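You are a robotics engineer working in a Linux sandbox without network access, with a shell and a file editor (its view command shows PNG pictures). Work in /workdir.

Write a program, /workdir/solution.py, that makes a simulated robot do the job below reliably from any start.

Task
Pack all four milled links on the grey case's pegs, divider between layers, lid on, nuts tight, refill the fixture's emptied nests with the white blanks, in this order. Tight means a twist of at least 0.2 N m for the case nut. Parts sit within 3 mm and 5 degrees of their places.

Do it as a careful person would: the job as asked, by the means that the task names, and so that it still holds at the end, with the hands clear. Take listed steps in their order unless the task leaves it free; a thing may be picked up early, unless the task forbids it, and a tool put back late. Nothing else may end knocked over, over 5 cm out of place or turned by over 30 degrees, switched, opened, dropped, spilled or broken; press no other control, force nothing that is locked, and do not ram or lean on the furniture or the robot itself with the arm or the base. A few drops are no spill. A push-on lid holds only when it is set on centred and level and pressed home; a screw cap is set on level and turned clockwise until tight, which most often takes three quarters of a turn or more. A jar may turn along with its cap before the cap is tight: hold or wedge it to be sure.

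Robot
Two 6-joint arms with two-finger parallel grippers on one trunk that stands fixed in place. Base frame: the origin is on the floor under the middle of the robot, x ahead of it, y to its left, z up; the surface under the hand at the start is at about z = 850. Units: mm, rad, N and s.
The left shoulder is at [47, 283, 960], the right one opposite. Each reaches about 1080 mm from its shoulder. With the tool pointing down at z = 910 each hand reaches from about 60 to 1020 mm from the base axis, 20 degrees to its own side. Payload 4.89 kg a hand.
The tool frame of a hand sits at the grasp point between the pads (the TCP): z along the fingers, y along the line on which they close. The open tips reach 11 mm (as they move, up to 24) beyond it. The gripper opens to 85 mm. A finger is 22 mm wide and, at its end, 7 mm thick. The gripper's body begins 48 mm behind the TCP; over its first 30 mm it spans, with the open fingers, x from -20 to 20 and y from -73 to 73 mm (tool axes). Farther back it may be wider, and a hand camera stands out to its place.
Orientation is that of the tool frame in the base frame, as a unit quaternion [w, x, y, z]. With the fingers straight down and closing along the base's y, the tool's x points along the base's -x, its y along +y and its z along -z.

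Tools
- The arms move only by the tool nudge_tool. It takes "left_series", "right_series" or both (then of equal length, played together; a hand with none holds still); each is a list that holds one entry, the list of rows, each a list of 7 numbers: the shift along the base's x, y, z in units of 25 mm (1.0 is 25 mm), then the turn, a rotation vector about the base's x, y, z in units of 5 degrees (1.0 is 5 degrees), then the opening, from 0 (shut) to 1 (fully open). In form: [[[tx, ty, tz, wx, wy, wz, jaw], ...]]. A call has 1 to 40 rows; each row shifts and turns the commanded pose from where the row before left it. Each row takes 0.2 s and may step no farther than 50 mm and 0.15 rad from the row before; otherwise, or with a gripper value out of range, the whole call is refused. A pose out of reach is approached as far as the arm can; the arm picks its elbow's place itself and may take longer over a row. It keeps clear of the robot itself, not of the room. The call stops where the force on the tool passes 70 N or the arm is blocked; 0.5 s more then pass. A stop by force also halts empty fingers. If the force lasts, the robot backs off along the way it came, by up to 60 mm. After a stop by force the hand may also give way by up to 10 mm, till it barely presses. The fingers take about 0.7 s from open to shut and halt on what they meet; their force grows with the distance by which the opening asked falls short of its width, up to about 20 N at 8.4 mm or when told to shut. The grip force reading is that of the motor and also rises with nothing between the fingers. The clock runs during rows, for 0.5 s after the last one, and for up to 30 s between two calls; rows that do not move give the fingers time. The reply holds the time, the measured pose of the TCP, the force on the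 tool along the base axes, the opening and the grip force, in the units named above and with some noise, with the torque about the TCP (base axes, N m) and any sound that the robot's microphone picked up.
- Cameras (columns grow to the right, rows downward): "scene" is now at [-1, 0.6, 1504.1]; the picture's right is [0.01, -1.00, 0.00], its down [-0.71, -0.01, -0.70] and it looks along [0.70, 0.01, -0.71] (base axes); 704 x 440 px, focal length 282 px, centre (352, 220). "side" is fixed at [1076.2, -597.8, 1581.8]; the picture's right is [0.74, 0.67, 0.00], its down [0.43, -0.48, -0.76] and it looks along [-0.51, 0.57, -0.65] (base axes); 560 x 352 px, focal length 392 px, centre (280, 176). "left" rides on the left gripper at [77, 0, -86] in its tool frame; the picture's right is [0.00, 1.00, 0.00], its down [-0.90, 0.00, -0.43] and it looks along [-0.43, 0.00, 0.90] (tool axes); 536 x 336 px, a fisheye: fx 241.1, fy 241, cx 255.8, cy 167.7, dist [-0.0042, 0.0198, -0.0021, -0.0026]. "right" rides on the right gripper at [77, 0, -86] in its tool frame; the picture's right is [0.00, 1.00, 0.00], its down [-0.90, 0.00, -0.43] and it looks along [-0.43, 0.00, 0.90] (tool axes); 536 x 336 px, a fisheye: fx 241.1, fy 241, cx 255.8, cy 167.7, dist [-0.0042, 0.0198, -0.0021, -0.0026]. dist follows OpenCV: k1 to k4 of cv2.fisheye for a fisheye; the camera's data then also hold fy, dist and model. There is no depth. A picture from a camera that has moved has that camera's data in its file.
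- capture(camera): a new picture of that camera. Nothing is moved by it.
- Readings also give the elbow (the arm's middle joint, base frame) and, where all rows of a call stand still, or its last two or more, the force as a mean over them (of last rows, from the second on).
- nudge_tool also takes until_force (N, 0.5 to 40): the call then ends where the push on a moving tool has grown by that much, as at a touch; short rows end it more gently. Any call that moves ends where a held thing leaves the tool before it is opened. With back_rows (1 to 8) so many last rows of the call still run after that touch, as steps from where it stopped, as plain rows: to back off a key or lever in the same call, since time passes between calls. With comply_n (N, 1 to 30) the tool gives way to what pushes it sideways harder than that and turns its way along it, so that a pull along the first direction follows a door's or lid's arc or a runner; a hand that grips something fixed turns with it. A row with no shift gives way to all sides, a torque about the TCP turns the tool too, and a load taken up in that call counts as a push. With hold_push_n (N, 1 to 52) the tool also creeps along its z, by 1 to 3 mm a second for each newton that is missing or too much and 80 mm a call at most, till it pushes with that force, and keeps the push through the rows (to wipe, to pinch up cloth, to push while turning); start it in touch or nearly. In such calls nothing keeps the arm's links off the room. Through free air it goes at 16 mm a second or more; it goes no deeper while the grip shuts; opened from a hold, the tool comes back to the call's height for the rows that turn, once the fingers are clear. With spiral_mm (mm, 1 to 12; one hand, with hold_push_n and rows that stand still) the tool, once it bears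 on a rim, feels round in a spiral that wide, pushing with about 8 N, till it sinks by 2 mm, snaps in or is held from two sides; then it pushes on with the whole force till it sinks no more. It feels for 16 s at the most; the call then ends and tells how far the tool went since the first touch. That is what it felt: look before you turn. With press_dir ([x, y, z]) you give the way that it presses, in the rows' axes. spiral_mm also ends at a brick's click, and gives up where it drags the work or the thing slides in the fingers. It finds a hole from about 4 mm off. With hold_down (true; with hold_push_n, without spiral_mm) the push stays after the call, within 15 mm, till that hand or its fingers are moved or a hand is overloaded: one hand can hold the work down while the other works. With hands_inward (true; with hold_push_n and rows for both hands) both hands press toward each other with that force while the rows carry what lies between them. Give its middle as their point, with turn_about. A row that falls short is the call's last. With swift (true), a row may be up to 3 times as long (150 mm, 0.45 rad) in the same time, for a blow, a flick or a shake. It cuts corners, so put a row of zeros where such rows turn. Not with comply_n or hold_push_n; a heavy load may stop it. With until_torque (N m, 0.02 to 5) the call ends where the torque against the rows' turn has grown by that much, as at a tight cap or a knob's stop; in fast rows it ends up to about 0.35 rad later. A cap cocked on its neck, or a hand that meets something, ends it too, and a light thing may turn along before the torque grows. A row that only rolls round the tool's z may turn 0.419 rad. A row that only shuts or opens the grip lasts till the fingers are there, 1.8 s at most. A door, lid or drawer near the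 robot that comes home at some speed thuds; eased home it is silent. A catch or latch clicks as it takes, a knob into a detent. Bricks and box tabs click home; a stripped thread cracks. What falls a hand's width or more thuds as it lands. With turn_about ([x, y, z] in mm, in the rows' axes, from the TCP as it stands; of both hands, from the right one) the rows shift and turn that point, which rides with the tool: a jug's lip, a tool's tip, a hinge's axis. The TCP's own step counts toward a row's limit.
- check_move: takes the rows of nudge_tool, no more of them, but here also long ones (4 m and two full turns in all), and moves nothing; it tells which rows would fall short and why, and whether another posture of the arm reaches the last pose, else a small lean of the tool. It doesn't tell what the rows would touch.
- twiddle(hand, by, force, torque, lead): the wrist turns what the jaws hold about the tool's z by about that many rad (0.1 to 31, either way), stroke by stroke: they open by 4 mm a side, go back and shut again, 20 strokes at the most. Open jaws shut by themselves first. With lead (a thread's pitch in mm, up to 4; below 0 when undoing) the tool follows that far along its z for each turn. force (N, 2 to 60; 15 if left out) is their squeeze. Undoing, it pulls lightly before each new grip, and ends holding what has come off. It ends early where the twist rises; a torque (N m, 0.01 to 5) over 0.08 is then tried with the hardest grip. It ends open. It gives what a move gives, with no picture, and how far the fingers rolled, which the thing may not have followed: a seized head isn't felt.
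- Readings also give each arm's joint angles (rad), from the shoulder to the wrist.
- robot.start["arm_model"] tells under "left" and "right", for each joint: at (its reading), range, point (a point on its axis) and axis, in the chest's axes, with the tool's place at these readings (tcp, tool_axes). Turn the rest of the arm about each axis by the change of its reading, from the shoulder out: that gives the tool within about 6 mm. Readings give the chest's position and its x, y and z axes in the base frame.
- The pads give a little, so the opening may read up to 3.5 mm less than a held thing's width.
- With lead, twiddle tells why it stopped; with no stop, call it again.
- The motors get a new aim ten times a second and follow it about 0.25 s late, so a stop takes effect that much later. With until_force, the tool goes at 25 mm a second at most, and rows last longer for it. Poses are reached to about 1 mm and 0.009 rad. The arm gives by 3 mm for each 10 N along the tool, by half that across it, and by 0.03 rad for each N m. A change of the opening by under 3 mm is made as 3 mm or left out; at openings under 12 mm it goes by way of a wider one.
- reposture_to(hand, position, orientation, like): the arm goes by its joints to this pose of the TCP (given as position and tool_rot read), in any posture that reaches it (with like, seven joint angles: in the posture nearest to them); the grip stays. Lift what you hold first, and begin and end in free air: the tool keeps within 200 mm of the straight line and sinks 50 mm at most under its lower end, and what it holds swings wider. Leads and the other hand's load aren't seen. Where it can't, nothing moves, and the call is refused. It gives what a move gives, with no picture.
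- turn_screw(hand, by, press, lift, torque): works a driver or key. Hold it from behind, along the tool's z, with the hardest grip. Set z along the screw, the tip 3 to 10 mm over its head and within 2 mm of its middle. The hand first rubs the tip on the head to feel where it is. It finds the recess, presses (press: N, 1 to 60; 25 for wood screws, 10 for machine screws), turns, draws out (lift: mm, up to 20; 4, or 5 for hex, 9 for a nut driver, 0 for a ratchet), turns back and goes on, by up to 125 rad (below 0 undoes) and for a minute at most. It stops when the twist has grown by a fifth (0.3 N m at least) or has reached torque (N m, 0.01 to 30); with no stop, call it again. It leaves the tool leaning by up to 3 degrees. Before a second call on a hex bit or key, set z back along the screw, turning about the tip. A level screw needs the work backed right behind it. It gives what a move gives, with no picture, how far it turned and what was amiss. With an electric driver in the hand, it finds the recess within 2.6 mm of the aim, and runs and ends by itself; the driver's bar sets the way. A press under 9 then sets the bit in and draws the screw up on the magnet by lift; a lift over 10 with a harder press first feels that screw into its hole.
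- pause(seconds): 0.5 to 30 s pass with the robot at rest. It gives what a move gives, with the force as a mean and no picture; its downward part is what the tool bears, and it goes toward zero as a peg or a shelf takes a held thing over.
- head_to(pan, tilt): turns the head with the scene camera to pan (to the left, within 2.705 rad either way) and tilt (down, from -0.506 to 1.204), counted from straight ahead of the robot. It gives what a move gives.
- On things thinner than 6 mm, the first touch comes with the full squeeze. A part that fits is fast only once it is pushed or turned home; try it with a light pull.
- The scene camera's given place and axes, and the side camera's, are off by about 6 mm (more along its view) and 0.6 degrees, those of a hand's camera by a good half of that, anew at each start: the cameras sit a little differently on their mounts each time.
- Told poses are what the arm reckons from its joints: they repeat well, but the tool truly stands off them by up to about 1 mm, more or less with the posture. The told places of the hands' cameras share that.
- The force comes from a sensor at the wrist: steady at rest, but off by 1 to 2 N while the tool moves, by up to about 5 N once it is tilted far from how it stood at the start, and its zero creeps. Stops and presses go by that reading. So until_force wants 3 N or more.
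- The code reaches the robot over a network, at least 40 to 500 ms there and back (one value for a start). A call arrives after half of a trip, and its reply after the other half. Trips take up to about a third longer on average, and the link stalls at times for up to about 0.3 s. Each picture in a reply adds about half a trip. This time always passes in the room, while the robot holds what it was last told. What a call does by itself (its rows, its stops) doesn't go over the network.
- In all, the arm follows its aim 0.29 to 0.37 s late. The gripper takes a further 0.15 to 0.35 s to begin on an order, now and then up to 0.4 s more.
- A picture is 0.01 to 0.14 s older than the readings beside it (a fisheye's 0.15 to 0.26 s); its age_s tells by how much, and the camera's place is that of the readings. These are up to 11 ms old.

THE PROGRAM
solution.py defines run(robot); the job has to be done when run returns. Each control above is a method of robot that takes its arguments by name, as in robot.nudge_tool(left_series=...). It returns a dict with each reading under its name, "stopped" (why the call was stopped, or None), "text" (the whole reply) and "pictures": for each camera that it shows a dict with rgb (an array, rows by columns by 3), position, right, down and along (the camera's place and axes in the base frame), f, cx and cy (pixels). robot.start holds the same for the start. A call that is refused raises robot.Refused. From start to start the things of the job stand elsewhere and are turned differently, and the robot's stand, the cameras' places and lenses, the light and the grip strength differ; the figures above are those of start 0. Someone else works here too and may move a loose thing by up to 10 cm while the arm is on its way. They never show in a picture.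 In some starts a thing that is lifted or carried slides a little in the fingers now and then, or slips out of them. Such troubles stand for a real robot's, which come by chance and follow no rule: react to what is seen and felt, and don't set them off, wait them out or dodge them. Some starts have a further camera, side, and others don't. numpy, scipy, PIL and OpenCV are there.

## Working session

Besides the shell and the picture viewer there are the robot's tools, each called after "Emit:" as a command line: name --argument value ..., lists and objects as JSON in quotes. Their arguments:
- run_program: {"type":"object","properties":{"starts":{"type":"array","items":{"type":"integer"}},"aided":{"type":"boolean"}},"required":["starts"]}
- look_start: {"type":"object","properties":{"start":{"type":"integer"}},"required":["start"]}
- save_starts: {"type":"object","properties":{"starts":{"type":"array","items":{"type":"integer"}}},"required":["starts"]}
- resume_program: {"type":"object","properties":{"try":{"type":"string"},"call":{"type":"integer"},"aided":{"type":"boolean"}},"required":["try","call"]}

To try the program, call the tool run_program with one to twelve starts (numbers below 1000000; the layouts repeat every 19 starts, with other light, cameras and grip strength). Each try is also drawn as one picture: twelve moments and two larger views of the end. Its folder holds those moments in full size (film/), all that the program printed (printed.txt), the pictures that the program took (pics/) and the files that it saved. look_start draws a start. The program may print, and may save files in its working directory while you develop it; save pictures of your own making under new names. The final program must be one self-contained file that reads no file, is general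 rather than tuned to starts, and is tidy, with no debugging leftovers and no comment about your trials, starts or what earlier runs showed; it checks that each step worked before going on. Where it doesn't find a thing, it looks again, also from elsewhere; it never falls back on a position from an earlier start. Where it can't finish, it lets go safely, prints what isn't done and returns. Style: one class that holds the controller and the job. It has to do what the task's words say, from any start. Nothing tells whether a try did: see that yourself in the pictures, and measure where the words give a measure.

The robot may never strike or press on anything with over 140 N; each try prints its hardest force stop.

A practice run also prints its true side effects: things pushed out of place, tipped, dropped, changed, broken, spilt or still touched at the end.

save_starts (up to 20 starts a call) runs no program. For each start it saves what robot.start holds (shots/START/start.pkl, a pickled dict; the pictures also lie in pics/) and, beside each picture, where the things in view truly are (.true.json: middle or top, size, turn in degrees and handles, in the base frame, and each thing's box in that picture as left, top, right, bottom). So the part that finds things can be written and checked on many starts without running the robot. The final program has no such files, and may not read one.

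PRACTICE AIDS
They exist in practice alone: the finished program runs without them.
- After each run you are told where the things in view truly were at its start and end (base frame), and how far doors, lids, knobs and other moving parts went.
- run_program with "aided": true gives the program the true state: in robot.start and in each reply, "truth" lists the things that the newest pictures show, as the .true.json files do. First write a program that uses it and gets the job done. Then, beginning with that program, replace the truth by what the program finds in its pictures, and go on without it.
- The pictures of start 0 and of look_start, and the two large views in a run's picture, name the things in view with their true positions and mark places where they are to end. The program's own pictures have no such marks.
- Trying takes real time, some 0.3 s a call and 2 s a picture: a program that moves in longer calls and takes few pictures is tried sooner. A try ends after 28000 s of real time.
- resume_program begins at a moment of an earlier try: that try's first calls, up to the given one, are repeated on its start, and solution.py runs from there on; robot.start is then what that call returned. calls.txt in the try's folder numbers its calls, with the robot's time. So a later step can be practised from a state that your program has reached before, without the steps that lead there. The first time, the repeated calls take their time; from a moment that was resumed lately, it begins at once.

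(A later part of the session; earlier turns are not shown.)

```bash
cd /workdir && cat src/3_vision* src/4_find*
```

```text
    # ------------------------------------------------------------------ pictures

    def look(self, hand):
        self.shots = getattr(self, "shots", 0) + 1; trace("   picture", self.shots, hand, show(self.pose(hand)), self.width(hand), "t", self.readings["t"])  #DBG
        self.readings.update(self.robot.capture(camera=hand))
        return self.view_of(hand, self.readings["pictures"][hand], self.pose(hand), self.width(hand))

    def view_of(self, hand, picture, tool, width):
        """A picture with its camera's corrected pose and a map of the pixels that show the room."""
        told = np.eye(4)
        u, _, vt = np.linalg.svd(np.array([picture["right"], picture["down"], picture["along"]], float).T)
        told[:3, :3], told[:3, 3] = u @ vt, picture["position"]
        image = cv2.GaussianBlur(picture["rgb"].astype(np.float32), (0, 0), 0.7)
        view = SimpleNamespace(hand=hand, lens=picture, image=image, tool=tool, told=told,
                               camera=told @ self.mount_error[hand])
        rows, columns = np.indices(image.shape[:2])
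        view.clear = np.hypot(columns - picture["cx"], rows - picture["cy"]) < 1.1 * picture["f"]
        view.clear[:3] = view.clear[-3:] = view.clear[:, :3] = view.clear[:, -3:] = False
        view = self.without(view, [carried(view.tool, solid) for solid in self.gripper_solids(width)])
        slope = np.linalg.norm(image[:, 2:] - image[:, :-2], axis=2)[view.clear[:, 1:-1]] / 2
        view.faint = float(np.clip(3.0 * np.percentile(slope, 30), 1.5, 5.0))
        return view

    @staticmethod
    def gripper_solids(width):
        """Convex pieces that cover the gripper, in the tool frame."""
        half, tip = width / 2, tip_reach(width)
        elbow_y, elbow_z = np.interp(width, (0, 85), (54, 64)), np.interp(width, (0, 85), (-58, -84))
        slices = [
            ((11.5, half, half + 7.5, tip), (11.5, half, half + 14, tip - 38)),
            ((13, half, half + 15, tip - 38), (13, half + 1, half + 32, tip - 48), (13, half + 1, half + 32, tip - 57)),
            ((20, half + 1, half + 14, tip - 42), (20, 5, 21, -77)),
            ((14, half + 18, half + 32, tip - 51), (14, elbow_y - 12, elbow_y + 9, elbow_z)),
            ((22, 0, 42, -52), (38, 0, 42, -80)),
        ]
        return [np.vstack([box_corners((-x, 0, x), (side * y0, side * y1), (z,)) for x, y0, y1, z in piece])
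                for piece in slices for side in (1, -1)]

    @staticmethod
    def part_solids(kind, pose):
        boxes = [SIZE[kind]] + ([(188, 22, 4), (60, 14, 22)] if kind == "lid" else [])
        spread = np.linspace(-0.5, 0.5, 5)
        return [carried(pose, box_corners(x * spread, y * spread, (0, z))) for x, y, z in boxes]

    def without(self, view, solids):
        """The view with all that these convex solids hide left out."""
        hidden = np.zeros(view.clear.shape, np.uint8)
        for solid in solids:
            cv2.fillConvexPoly(hidden, cv2.convexHull(np.round(self.project(view, solid)).astype(np.int32)), 1)
        clear = view.clear & (cv2.dilate(hidden, np.ones((5, 5), np.uint8)) == 0)
        return SimpleNamespace(**{**vars(view), "clear": clear})

    @staticmethod
    def project(view, points):
        local = (points - view.camera[:3, 3]) @ view.camera[:3, :3]
        lens = view.lens
        radius = np.hypot(local[..., 0], local[..., 1]) + 1e-9
        angle = np.minimum(np.arctan2(radius, local[..., 2]), 1.45)
        scale = angle * np.polyval([*lens["dist"][::-1], 1.0], angle ** 2) / radius
        return local[..., :2] * scale[..., None] * (lens["f"], lens["fy"]) + (lens["cx"], lens["cy"])

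    @staticmethod
    def shows(view, pixels):
        height, width = view.clear.shape
        columns, rows = np.moveaxis(np.round(pixels).astype(int), -1, 0)
        return view.clear[np.clip(rows, 0, height - 1), np.clip(columns, 0, width - 1)]

    def colours(self, view, pose, points):
        """The colours at those of a part's points that show."""
        pixels = self.project(view, carried(pose, points))
        columns, rows = np.round(pixels[self.shows(view, pixels)]).astype(int).T
        return view.image[rows, columns] + 1.0

    def colour(self, view, pose, points):
        colours = self.colours(view, pose, points)
        return np.median(colours, axis=0) if len(colours) >= 3 else None

    # ------------------------------------------------------------------ edge models

    def visible_edges(self, view, model, pose, inside=None):
        """The model's points that the camera can see; inside is the case that the part lies in."""
        points = carried(pose, model[:, POINT])
        sight, pixels = view.camera[:3, 3] - points, self.project(view, points)
        seen = np.sum(sight * (model[:, FACING] @ pose[:3, :3].T), axis=1) > 0.15 * np.linalg.norm(sight, axis=1)
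        if not model[:, FACING].any():
            seen[cv2.convexHull(pixels.astype(np.float32), returnPoints=False).ravel()] = True
        seen &= self.shows(view, pixels)
        if inside is not None:
            rise = (inside[2, 3] + CASE_RIM - points[:, 2:]) / sight[:, 2:]
            at_rim = carried(np.linalg.inv(inside), points + sight * rise)
            seen &= (np.abs(at_rim[:, 0]) < 66.5) & (np.abs(at_rim[:, 1]) < 51.5)
        return model[seen]

    def measure_edges(self, view, model, pose, radius):
        """For each model point: the nearest fitting edge across it, its normal and a weight."""
        points = carried(pose, model[:, POINT])
        pixels = self.project(view, points)
        along = self.project(view, points + 0.1 * model[:, TANGENT] @ pose[:3, :3].T) - pixels
        along /= np.linalg.norm(along, axis=1, keepdims=True)
        normal = np.c_[along[:, 1], -along[:, 0]]
        steps = np.arange(-radius - 0.75, radius + 0.8, 0.25)
        profiles = []
        for aside in (-0.8, 0.0, 0.8):
            at = (pixels + aside * along)[:, None] + normal[:, None] * steps[:, None]
            profiles.append(cv2.remap(view.image, at.astype(np.float32), None, cv2.INTER_CUBIC))
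        profile = sum(profiles) / 3
        slope, steps = profile[:, 4:] - profile[:, :-4], steps[2:-2]
        strength = np.linalg.norm(slope, axis=2)
        crosswise = np.linalg.norm(profiles[2] - profiles[0], axis=2)[:, 2:-2] / 1.6
        merit = np.sqrt(strength) * np.exp(-0.5 * (steps / (0.6 * radius)) ** 2)
        merit *= np.where(slope.sum(axis=2) * model[:, BRIGHTER, None] < 0, 0.5, 1.0)
        merit *= (strength > view.faint) & (crosswise < 0.6 * strength)
        merit = merit[:, 1:-1] * ((strength[:, 1:-1] >= strength[:, :-2]) & (strength[:, 1:-1] > strength[:, 2:]))
        index, best = np.arange(len(points)), merit.argmax(axis=1) + 1
        before, peak, after = (strength[index, best + k] for k in (-1, 0, 1))
        offset = steps[best] + 0.125 * np.clip((before - after) / np.minimum(before - 2 * peak + after, -1e-6), -1, 1)
        weight = (merit.max(axis=1) > 0) * np.minimum(1.0, peak / (4 * view.faint))
        return pixels + normal * offset[:, None], normal, weight

    def fit(self, views, kind, guess, freedom=RESTING, inside=None, radii=(5, 3.5, 2.5, 1.5, 1.5)):
        """Refines a part's pose on the edges in these views and tells how well the result is borne out."""
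        pose, whole = guess, MODELS[kind]
        stiffness = np.diag(1.0 / np.square(freedom))
        if kind in ROUND:
            stiffness[5, 5] = 100.0
        for radius in radii:
            shown = [(view, self.visible_edges(view, whole, pose, inside)) for view in views]
            if min(len(model) for _, model in shown) < 12:
                return SimpleNamespace(kind=kind, pose=guess, support=0.0, holes=0.0, seen=0.0, doubt=np.inf)
            measured = [self.measure_edges(view, model, pose, radius) for view, model in shown]
            found, normal, weight = map(np.concatenate, zip(*measured))

            def misses(trial):
                pixels = np.vstack([self.project(view, carried(trial, model[:, POINT])) for view, model in shown])
                return np.sum((pixels - found) * normal, axis=1)

            miss = misses(pose)
            jacobian = np.stack([(misses(pose @ small_move(0.01 * unit)) - miss) / 0.01 for unit in np.eye(6)], axis=1)
            for _ in range(4):
                trust = weight / (1 + (4 * miss / radius) ** 2) / 0.5 ** 2
                information = jacobian.T @ (jacobian * trust[:, None]) + stiffness
                pull = jacobian.T @ (trust * miss) + stiffness @ six_of(np.linalg.inv(guess) @ pose)
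                pose = pose @ small_move(-np.linalg.solve(information, pull))
                miss = misses(pose)
        matched = (weight > 0) & (np.abs(miss) < 0.9)
        roles = np.concatenate([model[:, ROLE] for _, model in shown])
        main, holes = roles != DETAIL, roles == HOLE
        spread = np.sqrt(np.diag(np.linalg.inv(information)))
        return SimpleNamespace(
            kind=kind, pose=pose,
            support=matched[main].sum() / max(main.sum(), 1),
            holes=matched[holes].sum() / max(holes.sum(), 1),
            seen=main.sum() / np.sum(whole[:, ROLE] != DETAIL) / len(views),
            doubt=float(max(spread[0], spread[1], spread[5])))

    def edge_directions(self, view, xs, ys, z):
        """Edge directions on a level plane, as complex numbers of twice their angle."""
        points = np.stack(np.broadcast_arrays(xs[:, None], ys[None, :], z), axis=-1)
        pixels = self.project(view, points)
        pixels_per_cell = (xs[1] - xs[0]) * view.lens["f"] / np.linalg.norm(points - view.camera[:3, 3], axis=-1)
        plan = cv2.remap(view.image, pixels.astype(np.float32), None, cv2.INTER_LINEAR)
        slope = cv2.Sobel(plan, cv2.CV_32F, 0, 1, scale=1 / 8) + 1j * cv2.Sobel(plan, cv2.CV_32F, 1, 0, scale=1 / 8)
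        energy = np.sum(np.abs(slope) ** 2, axis=2) + (1.5 * view.faint * pixels_per_cell) ** 2
        return (np.sum(slope ** 2, axis=2) / energy * self.shows(view, pixels)).astype(np.complex64)

    def candidates(self, view, kind, centre, reach, swing, cell, count):
        """The level poses around centre at which the part's outline matches the picture best."""
        model = MODELS[kind][MODELS[kind][:, ROLE] != DETAIL]
        radius = np.hypot(model[:, 0], model[:, 1]).max()
        size = fft.next_fast_len(int(2 * (reach + radius) / cell) + 4)
        offsets = (np.arange(size) - size // 2) * cell
        xs, ys = centre[0, 3] + offsets, centre[1, 3] + offsets
        levels = np.round(model[:, 2] / 8)
        layers = [(model[levels == level], fft.fft2(self.edge_directions(
            view, xs, ys, centre[2, 3] + model[levels == level, 2].mean()))) for level in np.unique(levels)]
        steps = 0 if kind == "nut" else int(np.ceil(swing / np.degrees(1.8 * cell / radius)))
        best, best_yaw = np.full((size, size), -1.0), np.zeros((size, size))
        for yaw in yaw_of(centre) + np.linspace(-swing, swing, 2 * steps + 1) * (steps > 0):
            spin, product = np.exp(1j * np.radians(yaw)), 0
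            for points, spectrum in layers:
                at = (points[:, 0] + 1j * points[:, 1]) * spin / cell
                template = np.zeros((size, size), np.complex64)
                np.add.at(template, (np.round(at.real).astype(int), np.round(at.imag).astype(int)),
                          -((points[:, 3] + 1j * points[:, 4]) * spin) ** 2)
                product = product + spectrum * np.conj(fft.fft2(template))
            score = fft.ifft2(product).real / len(model)
            best_yaw[score > best] = yaw
            best = np.maximum(best, score)
        best[np.maximum.outer(np.abs(offsets), np.abs(offsets)) > reach] = -1
        rows, columns = np.nonzero((best == ndimage.maximum_filter(best, int(8 / cell) | 1)) & (best > 0.08))
        order = np.argsort(-best[rows, columns])[:count]
        return [frame(xs[i], ys[j], centre[2, 3], best_yaw[i, j]) for i, j in zip(rows[order], columns[order])]

    def looks_right(self, view, found):
        """Whether colours and holes agree with the kind of part that was matched."""
        kind, pose = found.kind, found.pose
        if kind not in ("nut", *BARS, *PLATES):
            return True
        if kind == "link":
            return found.holes > 0.45
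        length, width, height = SIZE[kind]
        spread = np.array((-0.35, -0.2, 0.2, 0.35))
        top = self.colour(view, pose, box_corners(length * spread * (0.9 if kind == "nut" else 1), width * spread, (height,)))
        if top is None:
            return False
        red, green, blue = top
        if kind == "divider":
            return red > 1.4 * green and red > 2.0 * blue
        if kind == "nut":
            return found.holes > 0.3 and brassiness(top) > 0.2
        if kind == "lid":
            handle = self.colour(view, pose, box_corners((-20, -10, 0, 10, 20), (-2, 2), (20,)))
            return red < 1.5 * green and (handle is None or handle.sum() < 0.8 * top.sum())
        around = self.colours(view, pose, rectangle((-60, 60), (-32, 32), 0)[:, POINT])
        if len(around) < 10 or np.mean(around[:, 2] / around[:, 0] > 1.35 * blue / red) > 0.6:
            return False  # the blanks in the blue tray are of aluminium
        holes = self.fit([view], "link", pose, (0.05,) * 6, radii=(1.5,)).holes
        return holes < 0.45 and red < 1.5 * blue and top.sum() > 1.15 * np.percentile(around.sum(axis=1), 40)

    def search(self, view, kind, centre, reach, swing=90.0, freedom=RESTING, count=8):
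        """All parts of this kind within reach of centre, the best matched first."""
        distance = np.linalg.norm(view.camera[:3, 3] - centre[:3, 3])
        cell = float(np.clip(max(distance / 170, reach / 200), 1.0, 2.2))
        guesses = self.candidates(view, kind, centre, reach, swing, cell, count)
        if freedom == FALLEN:
            guesses += [centre] + [guess @ turn(tip) for guess in guesses[:3] for tip in TIPS]
        results = [self.fit([view], kind, guess, freedom) for guess in guesses]
        return self.ranked(found for found in results if found.support > 0.55 and found.seen > 0.3
                           and found.doubt < 4 and self.looks_right(view, found))

    @staticmethod
    def ranked(results):
        """The matches from the best down, each thing only once."""
        results = sorted(results, key=lambda found: -(found.support - 0.3) * np.sqrt(found.seen))
        return [a for i, a in enumerate(results)
                if all(apart(a.pose, b.pose) > (80 if a.kind in LARGE else 20) for b in results[:i])]

    # ------------------------------------------------------------------ finding things

    @staticmethod
    def viewpoint(place, distance, yaw=0.0, lean=LEAN):
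        """The tool pose from which the camera looks at the place from this far away."""
        tool = tool_pose(0, 0, 0, yaw, lean)
        return shifted(tool, *place[:3, 3] - carried(tool @ CAMERA_MOUNT, (0, 0, distance)))

    def near_guard(self, tool):
        """Whether the wrist would come close to the machine's guard, which hangs left of the fixture."""
        if not self.nests:
            return False
        x, y, _ = carried(tool, (0, 0, -242)) - self.nests["left nest"][:3, 3]
        return x > -230 and y > -80

    @staticmethod
    def nearer_hand(place):
        return HANDS[int(place[1, 3] < -50 - 0.4 * max(0, place[0, 3] - 750))]

    def look_over(self, place, distance, hand=None):
        """Looks down at a place, in the first stance that the arm reaches well, or else from as near as it gets."""
        hand = hand or self.nearer_hand(place)
        poses = [self.raised(hand, self.viewpoint(place, distance, yaw * SIDE[hand], lean)) for yaw, lean in STANCES]
        pose = max(poses, key=lambda pose: min(self.spare_reach(hand, pose), 15) - 300 * self.near_guard(pose))
        self.travel(hand, self.within_reach(hand, pose), FULL_OPENING)
        return self.look(hand)

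    def survey(self, x, y):
        view = self.look_over(frame(x, y, BENCH_Z), 340)
        view.centre, view.disturbed = (x, y), []
        self.overviews.append(view)
        return view

    def sightings(self, kind, views):
        """What these overviews show of one kind of thing, the best matched first."""
        results = []
        for view in views:
            view.camera = view.told @ self.mount_error[view.hand]
            centre = frame(*view.centre, self.bench[view.hand] + STANDS_AT.get(kind, 0))
            swing = 8 if kind in NESTS else 90
            for found in self.search(view, kind, centre, 280, swing, ON_UNKNOWN_LEVEL, count=20 if kind == "nut" else 10):
                if self.is_loose(kind, found.pose) and all(apart(found.pose, pose) > 20 for _, pose in view.disturbed):
                    results.append(found)
        trace("  sightings", *map(show, self.ranked(results)))  #DBG
        return self.ranked(results)

    def hints(self, kind):
        """Yields where a thing seems to be: first from the pictures at hand, then from new ones."""
        tried = []
        for lookout in (None, *LOOKOUTS):
            for found in self.sightings(kind, [self.survey(*lookout)] if lookout else self.overviews)[:3]:
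                if sum(apart(found.pose, pose) < 15 for pose in tried) < 2:
                    tried.append(found.pose)
                    yield found.pose

    def is_loose(self, kind, pose):
        """Whether this is neither a part already in its place nor an aluminium blank in a tray or a rear nest."""
        if kind == "blank":
            x, y, _ = pose[:3, 3] - self.nests["right nest"][:3, 3]
            if x > -215 and y < -200 or any(apart(pose, nest @ frame(x=59)) < 15 for nest in self.nests.values()):
                return False
        return all(kind != other or np.linalg.norm((pose - seat)[:3, 3]) > 11 for other, seat in self.placed)

    def clutter(self, spot):
        """The share of sharp edges that the first overviews show on the bench around this spot."""
        patch = box_corners(np.arange(-80, 100, 3), np.arange(-130, 130, 3), (0,))
        edges = [SimpleNamespace(**{**vars(view), "image": ndimage.morphological_gradient(view.image.mean(axis=2), 3)})
                 for view in self.overviews[:2]]
        return np.mean(np.concatenate([self.colours(view, frame(*spot, BENCH_Z), patch) for view in edges]) > 30)

    def calibrate(self, hand):
        """Finds how the hand's camera sits on its mount, and the bench's height, from views of a plate."""
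        for kind in ("lid", "divider")[::-SIDE[hand]]:
            for hint in self.hints(kind):
                views = self.views_around(hand, kind, hint)
                if views and self.adjust_mount(hand, kind, views):
                    return
        raise RuntimeError(f"no plate was found to check the {hand} camera on")

    def views_around(self, hand, kind, pose):
        """Pictures of a part from several sides, each with the part's pose in it; begins anew if that moves."""
        stances = ((0, 0, 235, 0), (0, 25, 215, 120), (0, 25, 215, -120), (-80, 28, 205, 0), (0, 25, 320, 0), (80, 28, 205, 0))
        views = []
        for _ in range(14):
            yaw, lean, distance, aside = stances[len(views)]
            self.travel(hand, self.viewpoint(pose, distance, yaw * SIDE[hand], lean) @ frame(y=aside), FULL_OPENING)
            view = self.look(hand)
            results = [found for found in self.search(view, kind, pose, 130, freedom=(20, 20, 5, 1, 1, 10)) if found.support > 0.75]
            trace("  calibration view", *map(show, results))  #DBG
            if not results:
                return None
            turned = results[0].pose @ frame(yaw=180 * (abs(six_of(np.linalg.inv(pose) @ results[0].pose)[5]) > 90))
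            if apart(turned, pose) > (10 if views else 40):
                views = []
            else:
                views.append((view, turned))
            pose = levelled(turned)
            if len(views) == len(stances):
                return views
        return None

    def adjust_mount(self, hand, kind, views):
        first = levelled(views[0][1])

        def unpack(values):
            return small_move(values[:6]), shifted(first, *values[6:9]) @ frame(yaw=values[9])

        def misses(values):
            mount_error, part = unpack(values)
            terms = [values[:6] / (3, 3, 3, 0.4, 0.4, 0.4)]
            for view, model, (found, normal, weight) in measurements:
                view.camera = view.told @ mount_error
                pixels = self.project(view, carried(part, model[:, POINT]))
                terms.append(np.sum((pixels - found) * normal, axis=1) * np.sqrt(weight) / 0.4)
            return np.concatenate(terms)

        measurements = []
        for view, pose in views:
            model = self.visible_edges(view, MODELS[kind][MODELS[kind][:, ROLE] != DETAIL], pose)
            measurements.append((view, model, self.measure_edges(view, model, pose, 1.5)))
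        result = optimize.least_squares(misses, np.zeros(10), loss="soft_l1")
        trace("calibrate", hand, kind, result.x.round(2), show(unpack(result.x)[1]), "miss80", round(np.percentile(np.abs(result.fun), 80), 3))  #DBG
        if np.percentile(np.abs(result.fun), 80) > 1.5:
            return False
        self.mount_error[hand], part = unpack(result.x)
        self.bench[hand] = part[2, 3]
        return True

    def find_fixed(self, kind):
        """Finds the case or a nest and makes sure of it from close by."""
        for hint in self.hints(kind):
            view = self.look_over(hint, 260 if kind == "case" else 200, "left" if kind in NESTS else None)
            found = self.find_near(view, kind, hint)
            if found and found.support > 0.75 and found.seen > 0.6:
                return found.pose
        raise RuntimeError(f"the {kind} was not found")

    def find_near(self, view, kind, last, least=0.65):
        """The case or a nest in this view, at or around the pose where it was last seen."""
        guess = frame(*last[:2, 3], self.bench[view.hand] + STANDS_AT.get(kind, 0), yaw_of(last))
        for reach, swing in ((8, 3), (130, 8 if kind in NESTS else 45)):
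            results = self.search(view, kind, guess, reach, swing, count=4)
            trace("  near", *map(show, results))  #DBG
            if results and results[0].support > least:
                return results[0]
        return None
```

```bash
cd /workdir && cat src/5_handle* src/6_rescue*
```

```text
    # ------------------------------------------------------------------ picking

    @staticmethod
    def grasp_for(kind, lean, along=0.0):
        """The tool's pose in the frame of the part that it grips; along shifts it toward the camera's side."""
        if kind in UPRIGHT_GRIP:
            return tool_pose(-along, 0, UPRIGHT_GRIP[kind] + tip_reach(GRIP_WIDTH[kind]))
        plate = kind in PLATES
        along += KNOB_Y - 1.5 if kind == "divider" else 0
        sine = np.sin(np.radians(lean))
        tips = tool_pose(-along - 8 * sine, 0, 2.0 + plate * SIZE[kind][2] + 11 * sine, 0, lean)
        return frame(yaw=90 * plate) @ tips @ frame(z=-tip_reach(GRIP_WIDTH[kind]))

    @staticmethod
    def facing(part, grasp, heading):
        """The part's pose, end for end if that brings the tool's yaw nearer to this heading."""
        return min((part, part @ frame(yaw=180)), key=lambda pose: abs(yaw_of(pose @ grasp) - heading))

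    def plan_grip(self, part, place):
        """The hand and grasp that best reach both the part and its place, and the reach that they have to spare."""
        plans = []
        for hand, lean, heading in itertools.product(place.hands, (LEAN, 32, 38), (25, -25)):
            grasp = self.grasp_for(place.kind, lean, place.along)
            start = self.facing(part, grasp, heading) @ grasp
            end = self.facing(place.seat(), grasp, place.heading[hand]) @ grasp
            spare = min(self.spare_reach(hand, shifted(tool, z=z)) for tool in (start, end) for z in (0, 45))
            merit = (min(spare, 25) - 0.5 * (lean - LEAN) + 0.002 * SIDE[hand] * (start[1, 3] + end[1, 3])
                     - 0.001 * abs(yaw_of(start) - yaw_of(end)) - 30 * self.near_guard(start))
            plans.append(SimpleNamespace(hand=hand, grasp=grasp, tool=start, spare=spare, merit=merit))
        return max(plans, key=lambda plan: plan.merit)

    def roomy_yaw(self, nut, others):
        """The turn of the fingers that keeps them clear of the case and of these other nuts."""
        def room(yaw):
            line = carried(frame(*nut[:3, 3], yaw), box_corners((0,), np.linspace(-58, 58, 13), (0,)))[:, None, :2]
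            walls = carried(self.case, MODELS["case"][:, POINT])[:, :2]
            gaps = [np.linalg.norm(line[3:-3] - other[:2, 3], axis=2).min() - 25 for other in others]
            return min(12, np.linalg.norm(line - walls, axis=2).min() - 15, *gaps)
        return max((0, 30, -30, 60, -60, 90), key=room)

    def pick_loose(self, part, place):
        """Picks up the part that was seen about here, and tells with which hand; None if it is not there."""
        kind, close = place.kind, False
        freedom = ON_UNKNOWN_LEVEL if kind == "link" else ON_BENCH
        for _ in range(6):
            if close:
                if self.move(plan.hand, shifted(plan.tool, z=30), step=5.0, still=1, until_force=6):
                    self.move(plan.hand, shifted(self.aim[plan.hand], z=15), still=2)
            else:
                plan = self.plan_grip(part, place)
                if plan.spare < 0:
                    return None
                if freedom == ON_BENCH:
                    part = shifted(part, z=self.bench[plan.hand] - part[2, 3])
                self.travel(plan.hand, self.raised(plan.hand, shifted(plan.tool, z=72)), FULL_OPENING)
            results = self.search(self.look(plan.hand), kind, part, 130, freedom=freedom, count=20 if kind == "nut" else 8)
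            poses = sorted((found.pose for found in results if found.support > 0.75 and self.is_loose(kind, found.pose)),
                           key=lambda pose: apart(pose, part))
            trace("  pick look", plan.hand, close, *map(show, results))  #DBG
            if not poses and not close:
                return None
            if not poses:
                close = False
                continue
            seen = frame(*poses[0][:3, 3], self.roomy_yaw(poses[0], poses[1:])) if kind == "nut" else poses[0]
            seen = self.facing(seen, plan.grasp, yaw_of(plan.tool))
            if close and apart(seen, part) < 5:
                self.pick(plan.hand, kind, seen, plan.grasp)
                return plan.hand
            close, part, plan.tool = apart(seen, part) < 25, seen, seen @ plan.grasp
        return None

    def pick(self, hand, kind, part, grasp, leeway=5.0, room=12.0):
        """Closes the fingers on the part, at most leeway higher than planned, and lifts it a little."""
        tool, over, opening = part @ grasp, part @ frame(z=28) @ grasp, GRIP_WIDTH[kind] + room
        self.move(hand, shifted(over, z=max(0.0, (self.aim[hand] - over)[2, 3])), opening=opening, step=20, still=2)
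        self.move(hand, over, tool, step=5.0, until_force=5.0)
        short = np.linalg.norm((self.pose(hand) - tool)[:3, 3])
        if short < leeway:
            self.set_opening(hand, 0)
        trace("  grip", hand, kind, show(tool), "short", round(short, 1), "width", self.width(hand), self.readings[hand + "_grasp_force"], self.readings[hand + "_wrist_force"])  #DBG
        for view in self.overviews:
            view.disturbed.append((kind, part))
        if short < leeway and -4 < self.width(hand) - GRIP_WIDTH[kind] < 2.5:
            grip = np.linalg.inv(self.pose(hand)) @ part
            centring = carried(grip, carried(grasp, (0, 0, tip_reach(GRIP_WIDTH[kind]))))[1]
            self.held[hand], self.lost_at = SimpleNamespace(kind=kind, grip=shifted(grip, y=-centring)), None
            if not self.move(hand, shifted(self.aim[hand], z=24), step=5.0, until_force=12):
                return
        self.lost_at = part
        self.failed_grips.append(tool)
        self.let_go(hand, opening)
        raise RuntimeError(f"the fingers did not get hold of the {kind}")

    def let_go(self, hand, opening, rise=45.0):
        self.held[hand] = None
        self.set_opening(hand, opening)
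        self.move(hand, shifted(self.aim[hand], z=rise), step=15)

    def measure_grip(self, hand):
        """Measures how the held part sits in the fingers, and returns the view of what lies around it."""
        held, view = self.held[hand], self.look(hand)
        guess, pads, nut = view.tool @ held.grip, view.tool @ frame(z=18), held.kind == "nut"
        slides = [shifted(pads @ turn((0, pitch, 0)) @ np.linalg.inv(pads) @ guess, z=-slide)
                  for slide in (0, 4, 8, 12) for pitch in ((0,) if nut else (0, 8, -8))]
        fits = [self.fit([view], held.kind, slid, SLID_DOWN if nut else IN_HAND) for slid in slides]
        found = max(fits, key=lambda fit: fit.support + 0.1 * (fit is fits[0]))
        change = six_of(np.linalg.inv(guess) @ found.pose)
        trace("  held", show(found), "change", change.round(2), [round(f.support, 2) for f in fits])  #DBG
        if held.kind not in PLATES and np.abs(change[2:5]).max() < (1.5 if nut else 2.5):
            found = self.fit([view], held.kind, guess, NOT_TIPPED)  # glare on a small part feigns a slight tilt
            trace("  held level", show(found), "change", six_of(np.linalg.inv(guess) @ found.pose).round(2))  #DBG
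        if found.support > 0.6:
            held.grip = np.linalg.inv(view.tool) @ found.pose
        return self.without(view, self.part_solids(held.kind, view.tool @ held.grip))

    # ------------------------------------------------------------------ placing

    def tool_for(self, hand, seat, heading):
        """The tool's pose with the held part at this seat."""
        grasp = np.linalg.inv(self.held[hand].grip)
        if self.held[hand].kind == "nut":
            seat = frame(*seat[:3, 3], heading - yaw_of(grasp))
        return self.facing(seat, grasp, heading) @ grasp

    def line_up(self, hand, place):
        """Measures the held part and its place in one picture, from beside the place or else from higher up."""
        (x, y), height = place.view_from
        for farther in (0, 0, 70, 0):
            seat = place.seat()
            tool = self.tool_for(hand, seat, place.heading[hand])
            aside = carried(frame(yaw=yaw_of(tool)), (x + farther, y, 0))
            self.travel(hand, shifted(tool, *aside[:2], self.bench[hand] + height + farther - seat[2, 3]))
            if place.measure(self.measure_grip(hand)) and apart(place.seat(), seat) < 15:
                trace("  seat", show(place.seat()))  #DBG
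                return self.tool_for(hand, place.seat(), place.heading[hand])
        raise RuntimeError(f"the place of the {place.kind} could not be measured")

    def insert(self, hand, tool, place, probes):
        """Lowers the held part into its place; where it lands on an edge, tries a little to the side."""
        self.move(hand, shifted(tool, z=self.aim[hand][2, 3] - tool[2, 3]), step=30)
        if self.lower(hand, self.aim[hand][2, 3] - tool[2, 3] - place.entry - 7, step=5.0):
            self.move(hand, shifted(self.aim[hand], z=10))
            return False
        for x, y in probes:
            self.settle(hand, shifted(tool, x * place.play, y * place.play, place.entry + 2), 0.45 * place.play)
            touched = self.lower(hand, place.entry + 7)
            short = self.pose(hand)[2, 3] - tool[2, 3]
            trace("  probe", x, y, "short", round(short, 2), "off", (self.pose(hand)[:2, 3] - tool[:2, 3]).round(2), self.readings[hand + "_wrist_force"], self.readings[hand + "_torque"])  #DBG
            if 1.5 < short < place.guided:
                self.lower(hand, short + 5, force=10.0)
                short = self.pose(hand)[2, 3] - tool[2, 3]
                trace("  pushed", round(short, 2))  #DBG
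            if touched and short < min(3.5, 0.6 * place.guided):
                return True
            self.move(hand, shifted(self.aim[hand], z=place.entry + 4 - short), step=6.0)
            if not touched:
                break
        return False

    def put(self, hand, place):
        """Sets the held part into its place and makes sure that it sits there."""
        rounds = (PROBES[first:first + place.tries] for first in range(0, len(PROBES), place.tries))
        if not any(self.insert(hand, self.line_up(hand, place), place, probes) for probes in rounds):
            raise RuntimeError(f"the {place.kind} did not go into its place")
        self.let_go(hand, GRIP_WIDTH[place.kind] + place.release, place.view_from[1] + self.bench[hand] - place.seat()[2, 3])
        self.move(hand, opening=FULL_OPENING, still=3)
        if not self.sits(self.look(hand), place):
            self.lost_at = place.seat()
            raise RuntimeError(f"the {place.kind} does not sit in its place")

    def sits(self, view, place):
        """Whether the part is seen in its place. A white blank, felt to go in, may be lost in the fixture's glare."""
        place.check(view)
        found = self.fit([view], place.kind, place.seat(), NOT_TIPPED if place.kind == "nut" else IN_HAND)
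        miss = six_of(np.linalg.inv(place.seat()) @ found.pose)
        trace("  placed", show(found), miss.round(2))  #DBG
        if place.kind == "blank" and found.support < 0.8:
            return True
        return found.support > 0.6 and np.abs(miss[:2]).max() < 2.5 and miss[2] < 3 and np.abs(miss[3:]).max() < 3.5

    # ------------------------------------------------------------------ parts that have gone astray

    def retake(self, old):
        """Takes an overview again and leaves clear only what has changed, or where the hands have been."""
        self.travel(old.hand, old.tool, FULL_OPENING)
        view, around = self.look(old.hand), np.ones((5, 5), np.uint8)
        before = old.image * np.median((view.image[view.clear] + 1) / (old.image[view.clear] + 1), axis=0)
        before = before.astype(np.float32)
        excess = np.maximum(view.image - cv2.dilate(before, around), cv2.erode(before, around) - view.image)
        changed = ndimage.binary_opening(excess.max(axis=2) > 10 + 0.06 * before.mean(axis=2), np.ones((2, 2)))
        untouched = self.without(view, [solid for part in old.disturbed for solid in self.part_solids(*part)]).clear
        view.clear &= ndimage.maximum_filter(changed | view.clear & ~untouched, 13)
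        view.centre = old.centre
        cv2.imwrite(f"fresh{self.shots}.png", (view.lens["rgb"] * (0.3 + 0.7 * view.clear[..., None]))[..., ::-1])  #DBG
        return view

    def views_for_search(self):
        """Yields the first overviews anew, beginning where the part was lost, and then plain views of that place."""
        lost = self.lost_at[:2, 3]
        for old in sorted(self.overviews[:5], key=lambda view: np.linalg.norm(view.centre - lost)):
            yield self.retake(old)
        for offset in ((0, 0), (90, 0), (0, 130), (0, -130)):
            view = self.look_over(frame(*lost + offset, BENCH_Z), 280)
            view.centre = lost + offset
            yield view

    def brass_spots(self, views, centre, reach, heights):
        """The points around centre at which all these views show a lump of brass, the clearest first."""
        offsets = np.arange(-reach, reach, 2.0)
        points = np.stack(np.meshgrid(centre[0] + offsets, centre[1] + offsets, heights, indexing="ij"), axis=-1)
        scores = []
        for view in views:
            size = int(22 * view.lens["f"] / (view.camera[2, 3] - BENCH_Z)) | 1
            brass = cv2.GaussianBlur(brassiness(view.image) * view.clear, (size, size), size / 3)
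            scores.append(ndimage.map_coordinates(brass, np.moveaxis(self.project(view, points), -1, 0)[::-1], order=1))
        score = np.prod(scores, axis=0) ** (1 / len(views))
        peaks = (score == ndimage.maximum_filter(score, 11)) & (score > 0.25)
        trace("   brass", [(p.round(0), round(s, 2)) for s, p in sorted(zip(score[peaks], points[peaks]), key=lambda a: -a[0])[:4]])  #DBG
        return points[peaks][np.argsort(-score[peaks])]

    def fallen_poses(self, view, kind, centre, reach):
        """Matches of a bar or plate around centre, at all heights and in all postures in which it can rest."""
        postures = (kind, "bar on edge") if kind in BARS else (kind,)
        return [found for posture in postures for height in (0, 14, 28, 46, 78, 96)
                for found in self.search(view, posture, frame(*centre, BENCH_Z + height), reach, freedom=FALLEN)]

    def inspect(self, kind, point, overview):
        """Measures from two sides the part that the overview shows about this point; None if there is none."""
        place = frame(*point)
        views = [self.look_over(shifted(place, y=y), 190, self.nearer_hand(place)) for y in (-50, 50)]
        if kind == "nut":
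            spots = self.brass_spots(views + [overview], point, 70, BENCH_Z + np.arange(0, 120, 2.0))[:1]
            postures = [("nut", 0, 0, 11), ("nut upside down", 0, 0, 5)]
            postures += [(*posture, yaw, 12) for posture in (("nut", 38), ("nut on edge", 0)) for yaw in range(0, 360, 20)]
            guesses = [(posture, frame(*spot, yaw) @ turn((0, tilt, 0)) @ frame(z=-middle))
                       for spot in spots for posture, tilt, yaw, middle in postures]
        else:
            guesses = [(found.kind, found.pose) for view in views for found in self.fallen_poses(view, kind, point[:2], 60)]
        results = []
        for posture, guess in guesses:
            found = self.fit(views, posture, guess, FALLEN)
            found.merit = found.support - 0.005 * np.linalg.norm(six_of(np.linalg.inv(guess) @ found.pose)[3:])
            if len(self.visible_edges(overview, MODELS[posture], found.pose)) > 15 and self.is_loose(kind, found.pose):
                results.append(found)
        trace("  inspect", point.round(0), *[show(f) + "%.2f" % f.merit for f in sorted(results, key=lambda found: -found.merit)[:4]])  #DBG
        return max((found for found in results if found.merit > 0.62 and found.seen > 0.25),
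                   key=lambda found: found.merit, default=None)

    def fallen_parts(self, kind):
        """Yields what may be the lost part."""
        for view in self.views_for_search():
            if kind == "nut":
                points = self.brass_spots([view], view.centre, 330, [BENCH_Z + 30])
            else:
                results = self.ranked(found for found in self.fallen_poses(view, kind, view.centre, 280)
                                      if found.seen > 0.5 and found.support > 0.7 and self.is_loose(kind, found.pose)
                                      and -15 < found.pose[2, 3] - BENCH_Z < FIXTURE_TOP + 20)
                trace("  fallen", *map(show, results[:5]))  #DBG
                points = [found.pose[:3, 3] for found in results]
            for point in points[:3]:
                found = self.inspect(kind, point, view)
                if found and sum(apart(found.pose, tool) < 50 for tool in self.failed_grips) < 8:
                    yield found

    def plan_rescue(self, found):
        """The grip on a fallen part that is within reach, keeps clear of things and is unlike those that failed."""
        kind, plans = found.kind, []
        solids = self.gripper_solids(GRIP_WIDTH[kind] + 10) + [CAMERA_BODY]
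        yaws = range(0, 360, 20) if kind in ROUND else (0, 180)
        leans = (0,) if kind in UPRIGHT_GRIP else (LEAN, 0, 38)
        alongs = (0, 18, -18, 35, -35) if kind in (*BARS, "bar on edge") else (0,)
        for hand, yaw, lean, along in itertools.product(HANDS, yaws, leans, alongs):
            grasp = frame(yaw=yaw) @ self.grasp_for(kind, lean, along)
            tool = found.pose @ grasp
            spare = min(self.spare_reach(hand, shifted(tool, z=z)) for z in (0, 30))
            likeness = sum(1 / (1 + np.sum((six_of(np.linalg.inv(failed) @ tool) / 20) ** 2)) for failed in self.failed_grips)
            merit = (min(spare, 20) - 3 * np.maximum(self.depths(hand, tool, solids, LOOSE_TOP, 3), 0).mean()
                     - 15 * likeness - 0.1 * abs(along) - 0.01 * abs(yaw_of(tool)) - 0.02 * tilt_of(tool)
                     + 2 * (hand == self.nearer_hand(found.pose)))
            if spare > 4 and abs(yaw_of(tool)) < 135 and not self.near_guard(tool):
                plans.append(SimpleNamespace(hand=hand, grasp=grasp, tool=tool, merit=merit))
        return max(plans, key=lambda plan: plan.merit, default=None)

    def seize(self, found):
        """Picks up a fallen part, and tells with which hand; None if no grip is within reach."""
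        for nest in NESTS:
            seated = np.linalg.norm((found.pose - self.nests[nest])[:3, 3]) < 5 and tilt_of(found.pose) < 5
            if seated and found.kind in BARS:
                return self.fetch_from_nest(nest, found.kind)
        plan = self.plan_rescue(found)
        trace("  seize", show(found), plan and (plan.hand, show(plan.tool), round(plan.merit, 1)))  #DBG
        if plan:
            over = self.raised(plan.hand, found.pose @ frame(z=28) @ plan.grasp)
            self.travel(plan.hand, self.within_reach(plan.hand, over), FULL_OPENING)
            self.pick(plan.hand, found.kind, found.pose, plan.grasp, leeway=9.0, room=10.0)
        return plan and plan.hand

    def set_aside(self, hand):
        """Lays the held part down on a free spot; a bar on edge so that it tips flat."""
        kind, grasp = self.held[hand].kind, np.linalg.inv(self.held[hand].grip)
        heading = frame(yaw=90 * SIDE[hand])
        posture = heading if kind == "nut on edge" else heading @ frame(yaw=-yaw_of(grasp))
        for x, y in self.free_spots:
            tool = frame(x, y, self.bench[hand]) @ turn((0, 42 * (kind == "bar on edge"), 0)) @ posture @ grasp
            self.travel(hand, shifted(tool, z=35))
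            self.lower(hand, 50)
            trace("  laid", kind, x, y, round((self.pose(hand) - tool)[2, 3], 1))  #DBG
            if (self.pose(hand) - tool)[2, 3] < 13:
                break
        self.held[hand], self.laid_at = None, shifted(heading, x, y, self.bench[hand])
        self.set_opening(hand, GRIP_WIDTH[kind] + 10)
        self.move(hand, self.aim[hand] @ frame(z=-35), step=10)

    def turn_up(self, hand, kind):
        """Brings the part that was laid down right way up, gripping it anew for each quarter turn."""
        while kind in QUARTER_TURNED:
            length, _, height = SIZE[kind]
            tips = tool_pose(min(length / 2, 42 - length / 2) - 9.5, 0, max(0, height - 42) + 6.5, 0, -32)
            grasp = tips @ frame(z=-tip_reach(GRIP_WIDTH[kind]))
            self.travel(hand, shifted(self.laid_at @ grasp, z=45), GRIP_WIDTH[kind] + 20)
            self.pick(hand, kind, self.laid_at, grasp, room=20.0)
            kind, held = QUARTER_TURNED[kind], self.held[hand]
            held.kind, held.grip = kind, held.grip @ frame(z=height / 2) @ turn((0, -90, 0)) @ frame(z=-length / 2)
            self.set_aside(hand)

    def rescue(self, kind):
        """Takes a lost part from wherever and however it lies, and lays it on a free spot, right way up."""
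        for found in self.fallen_parts(kind):
            hand = self.seize(found)
            if hand:
                self.set_aside(hand)
                self.turn_up(hand, found.kind)
                return
        raise RuntimeError(f"the lost {kind} was not found")
```

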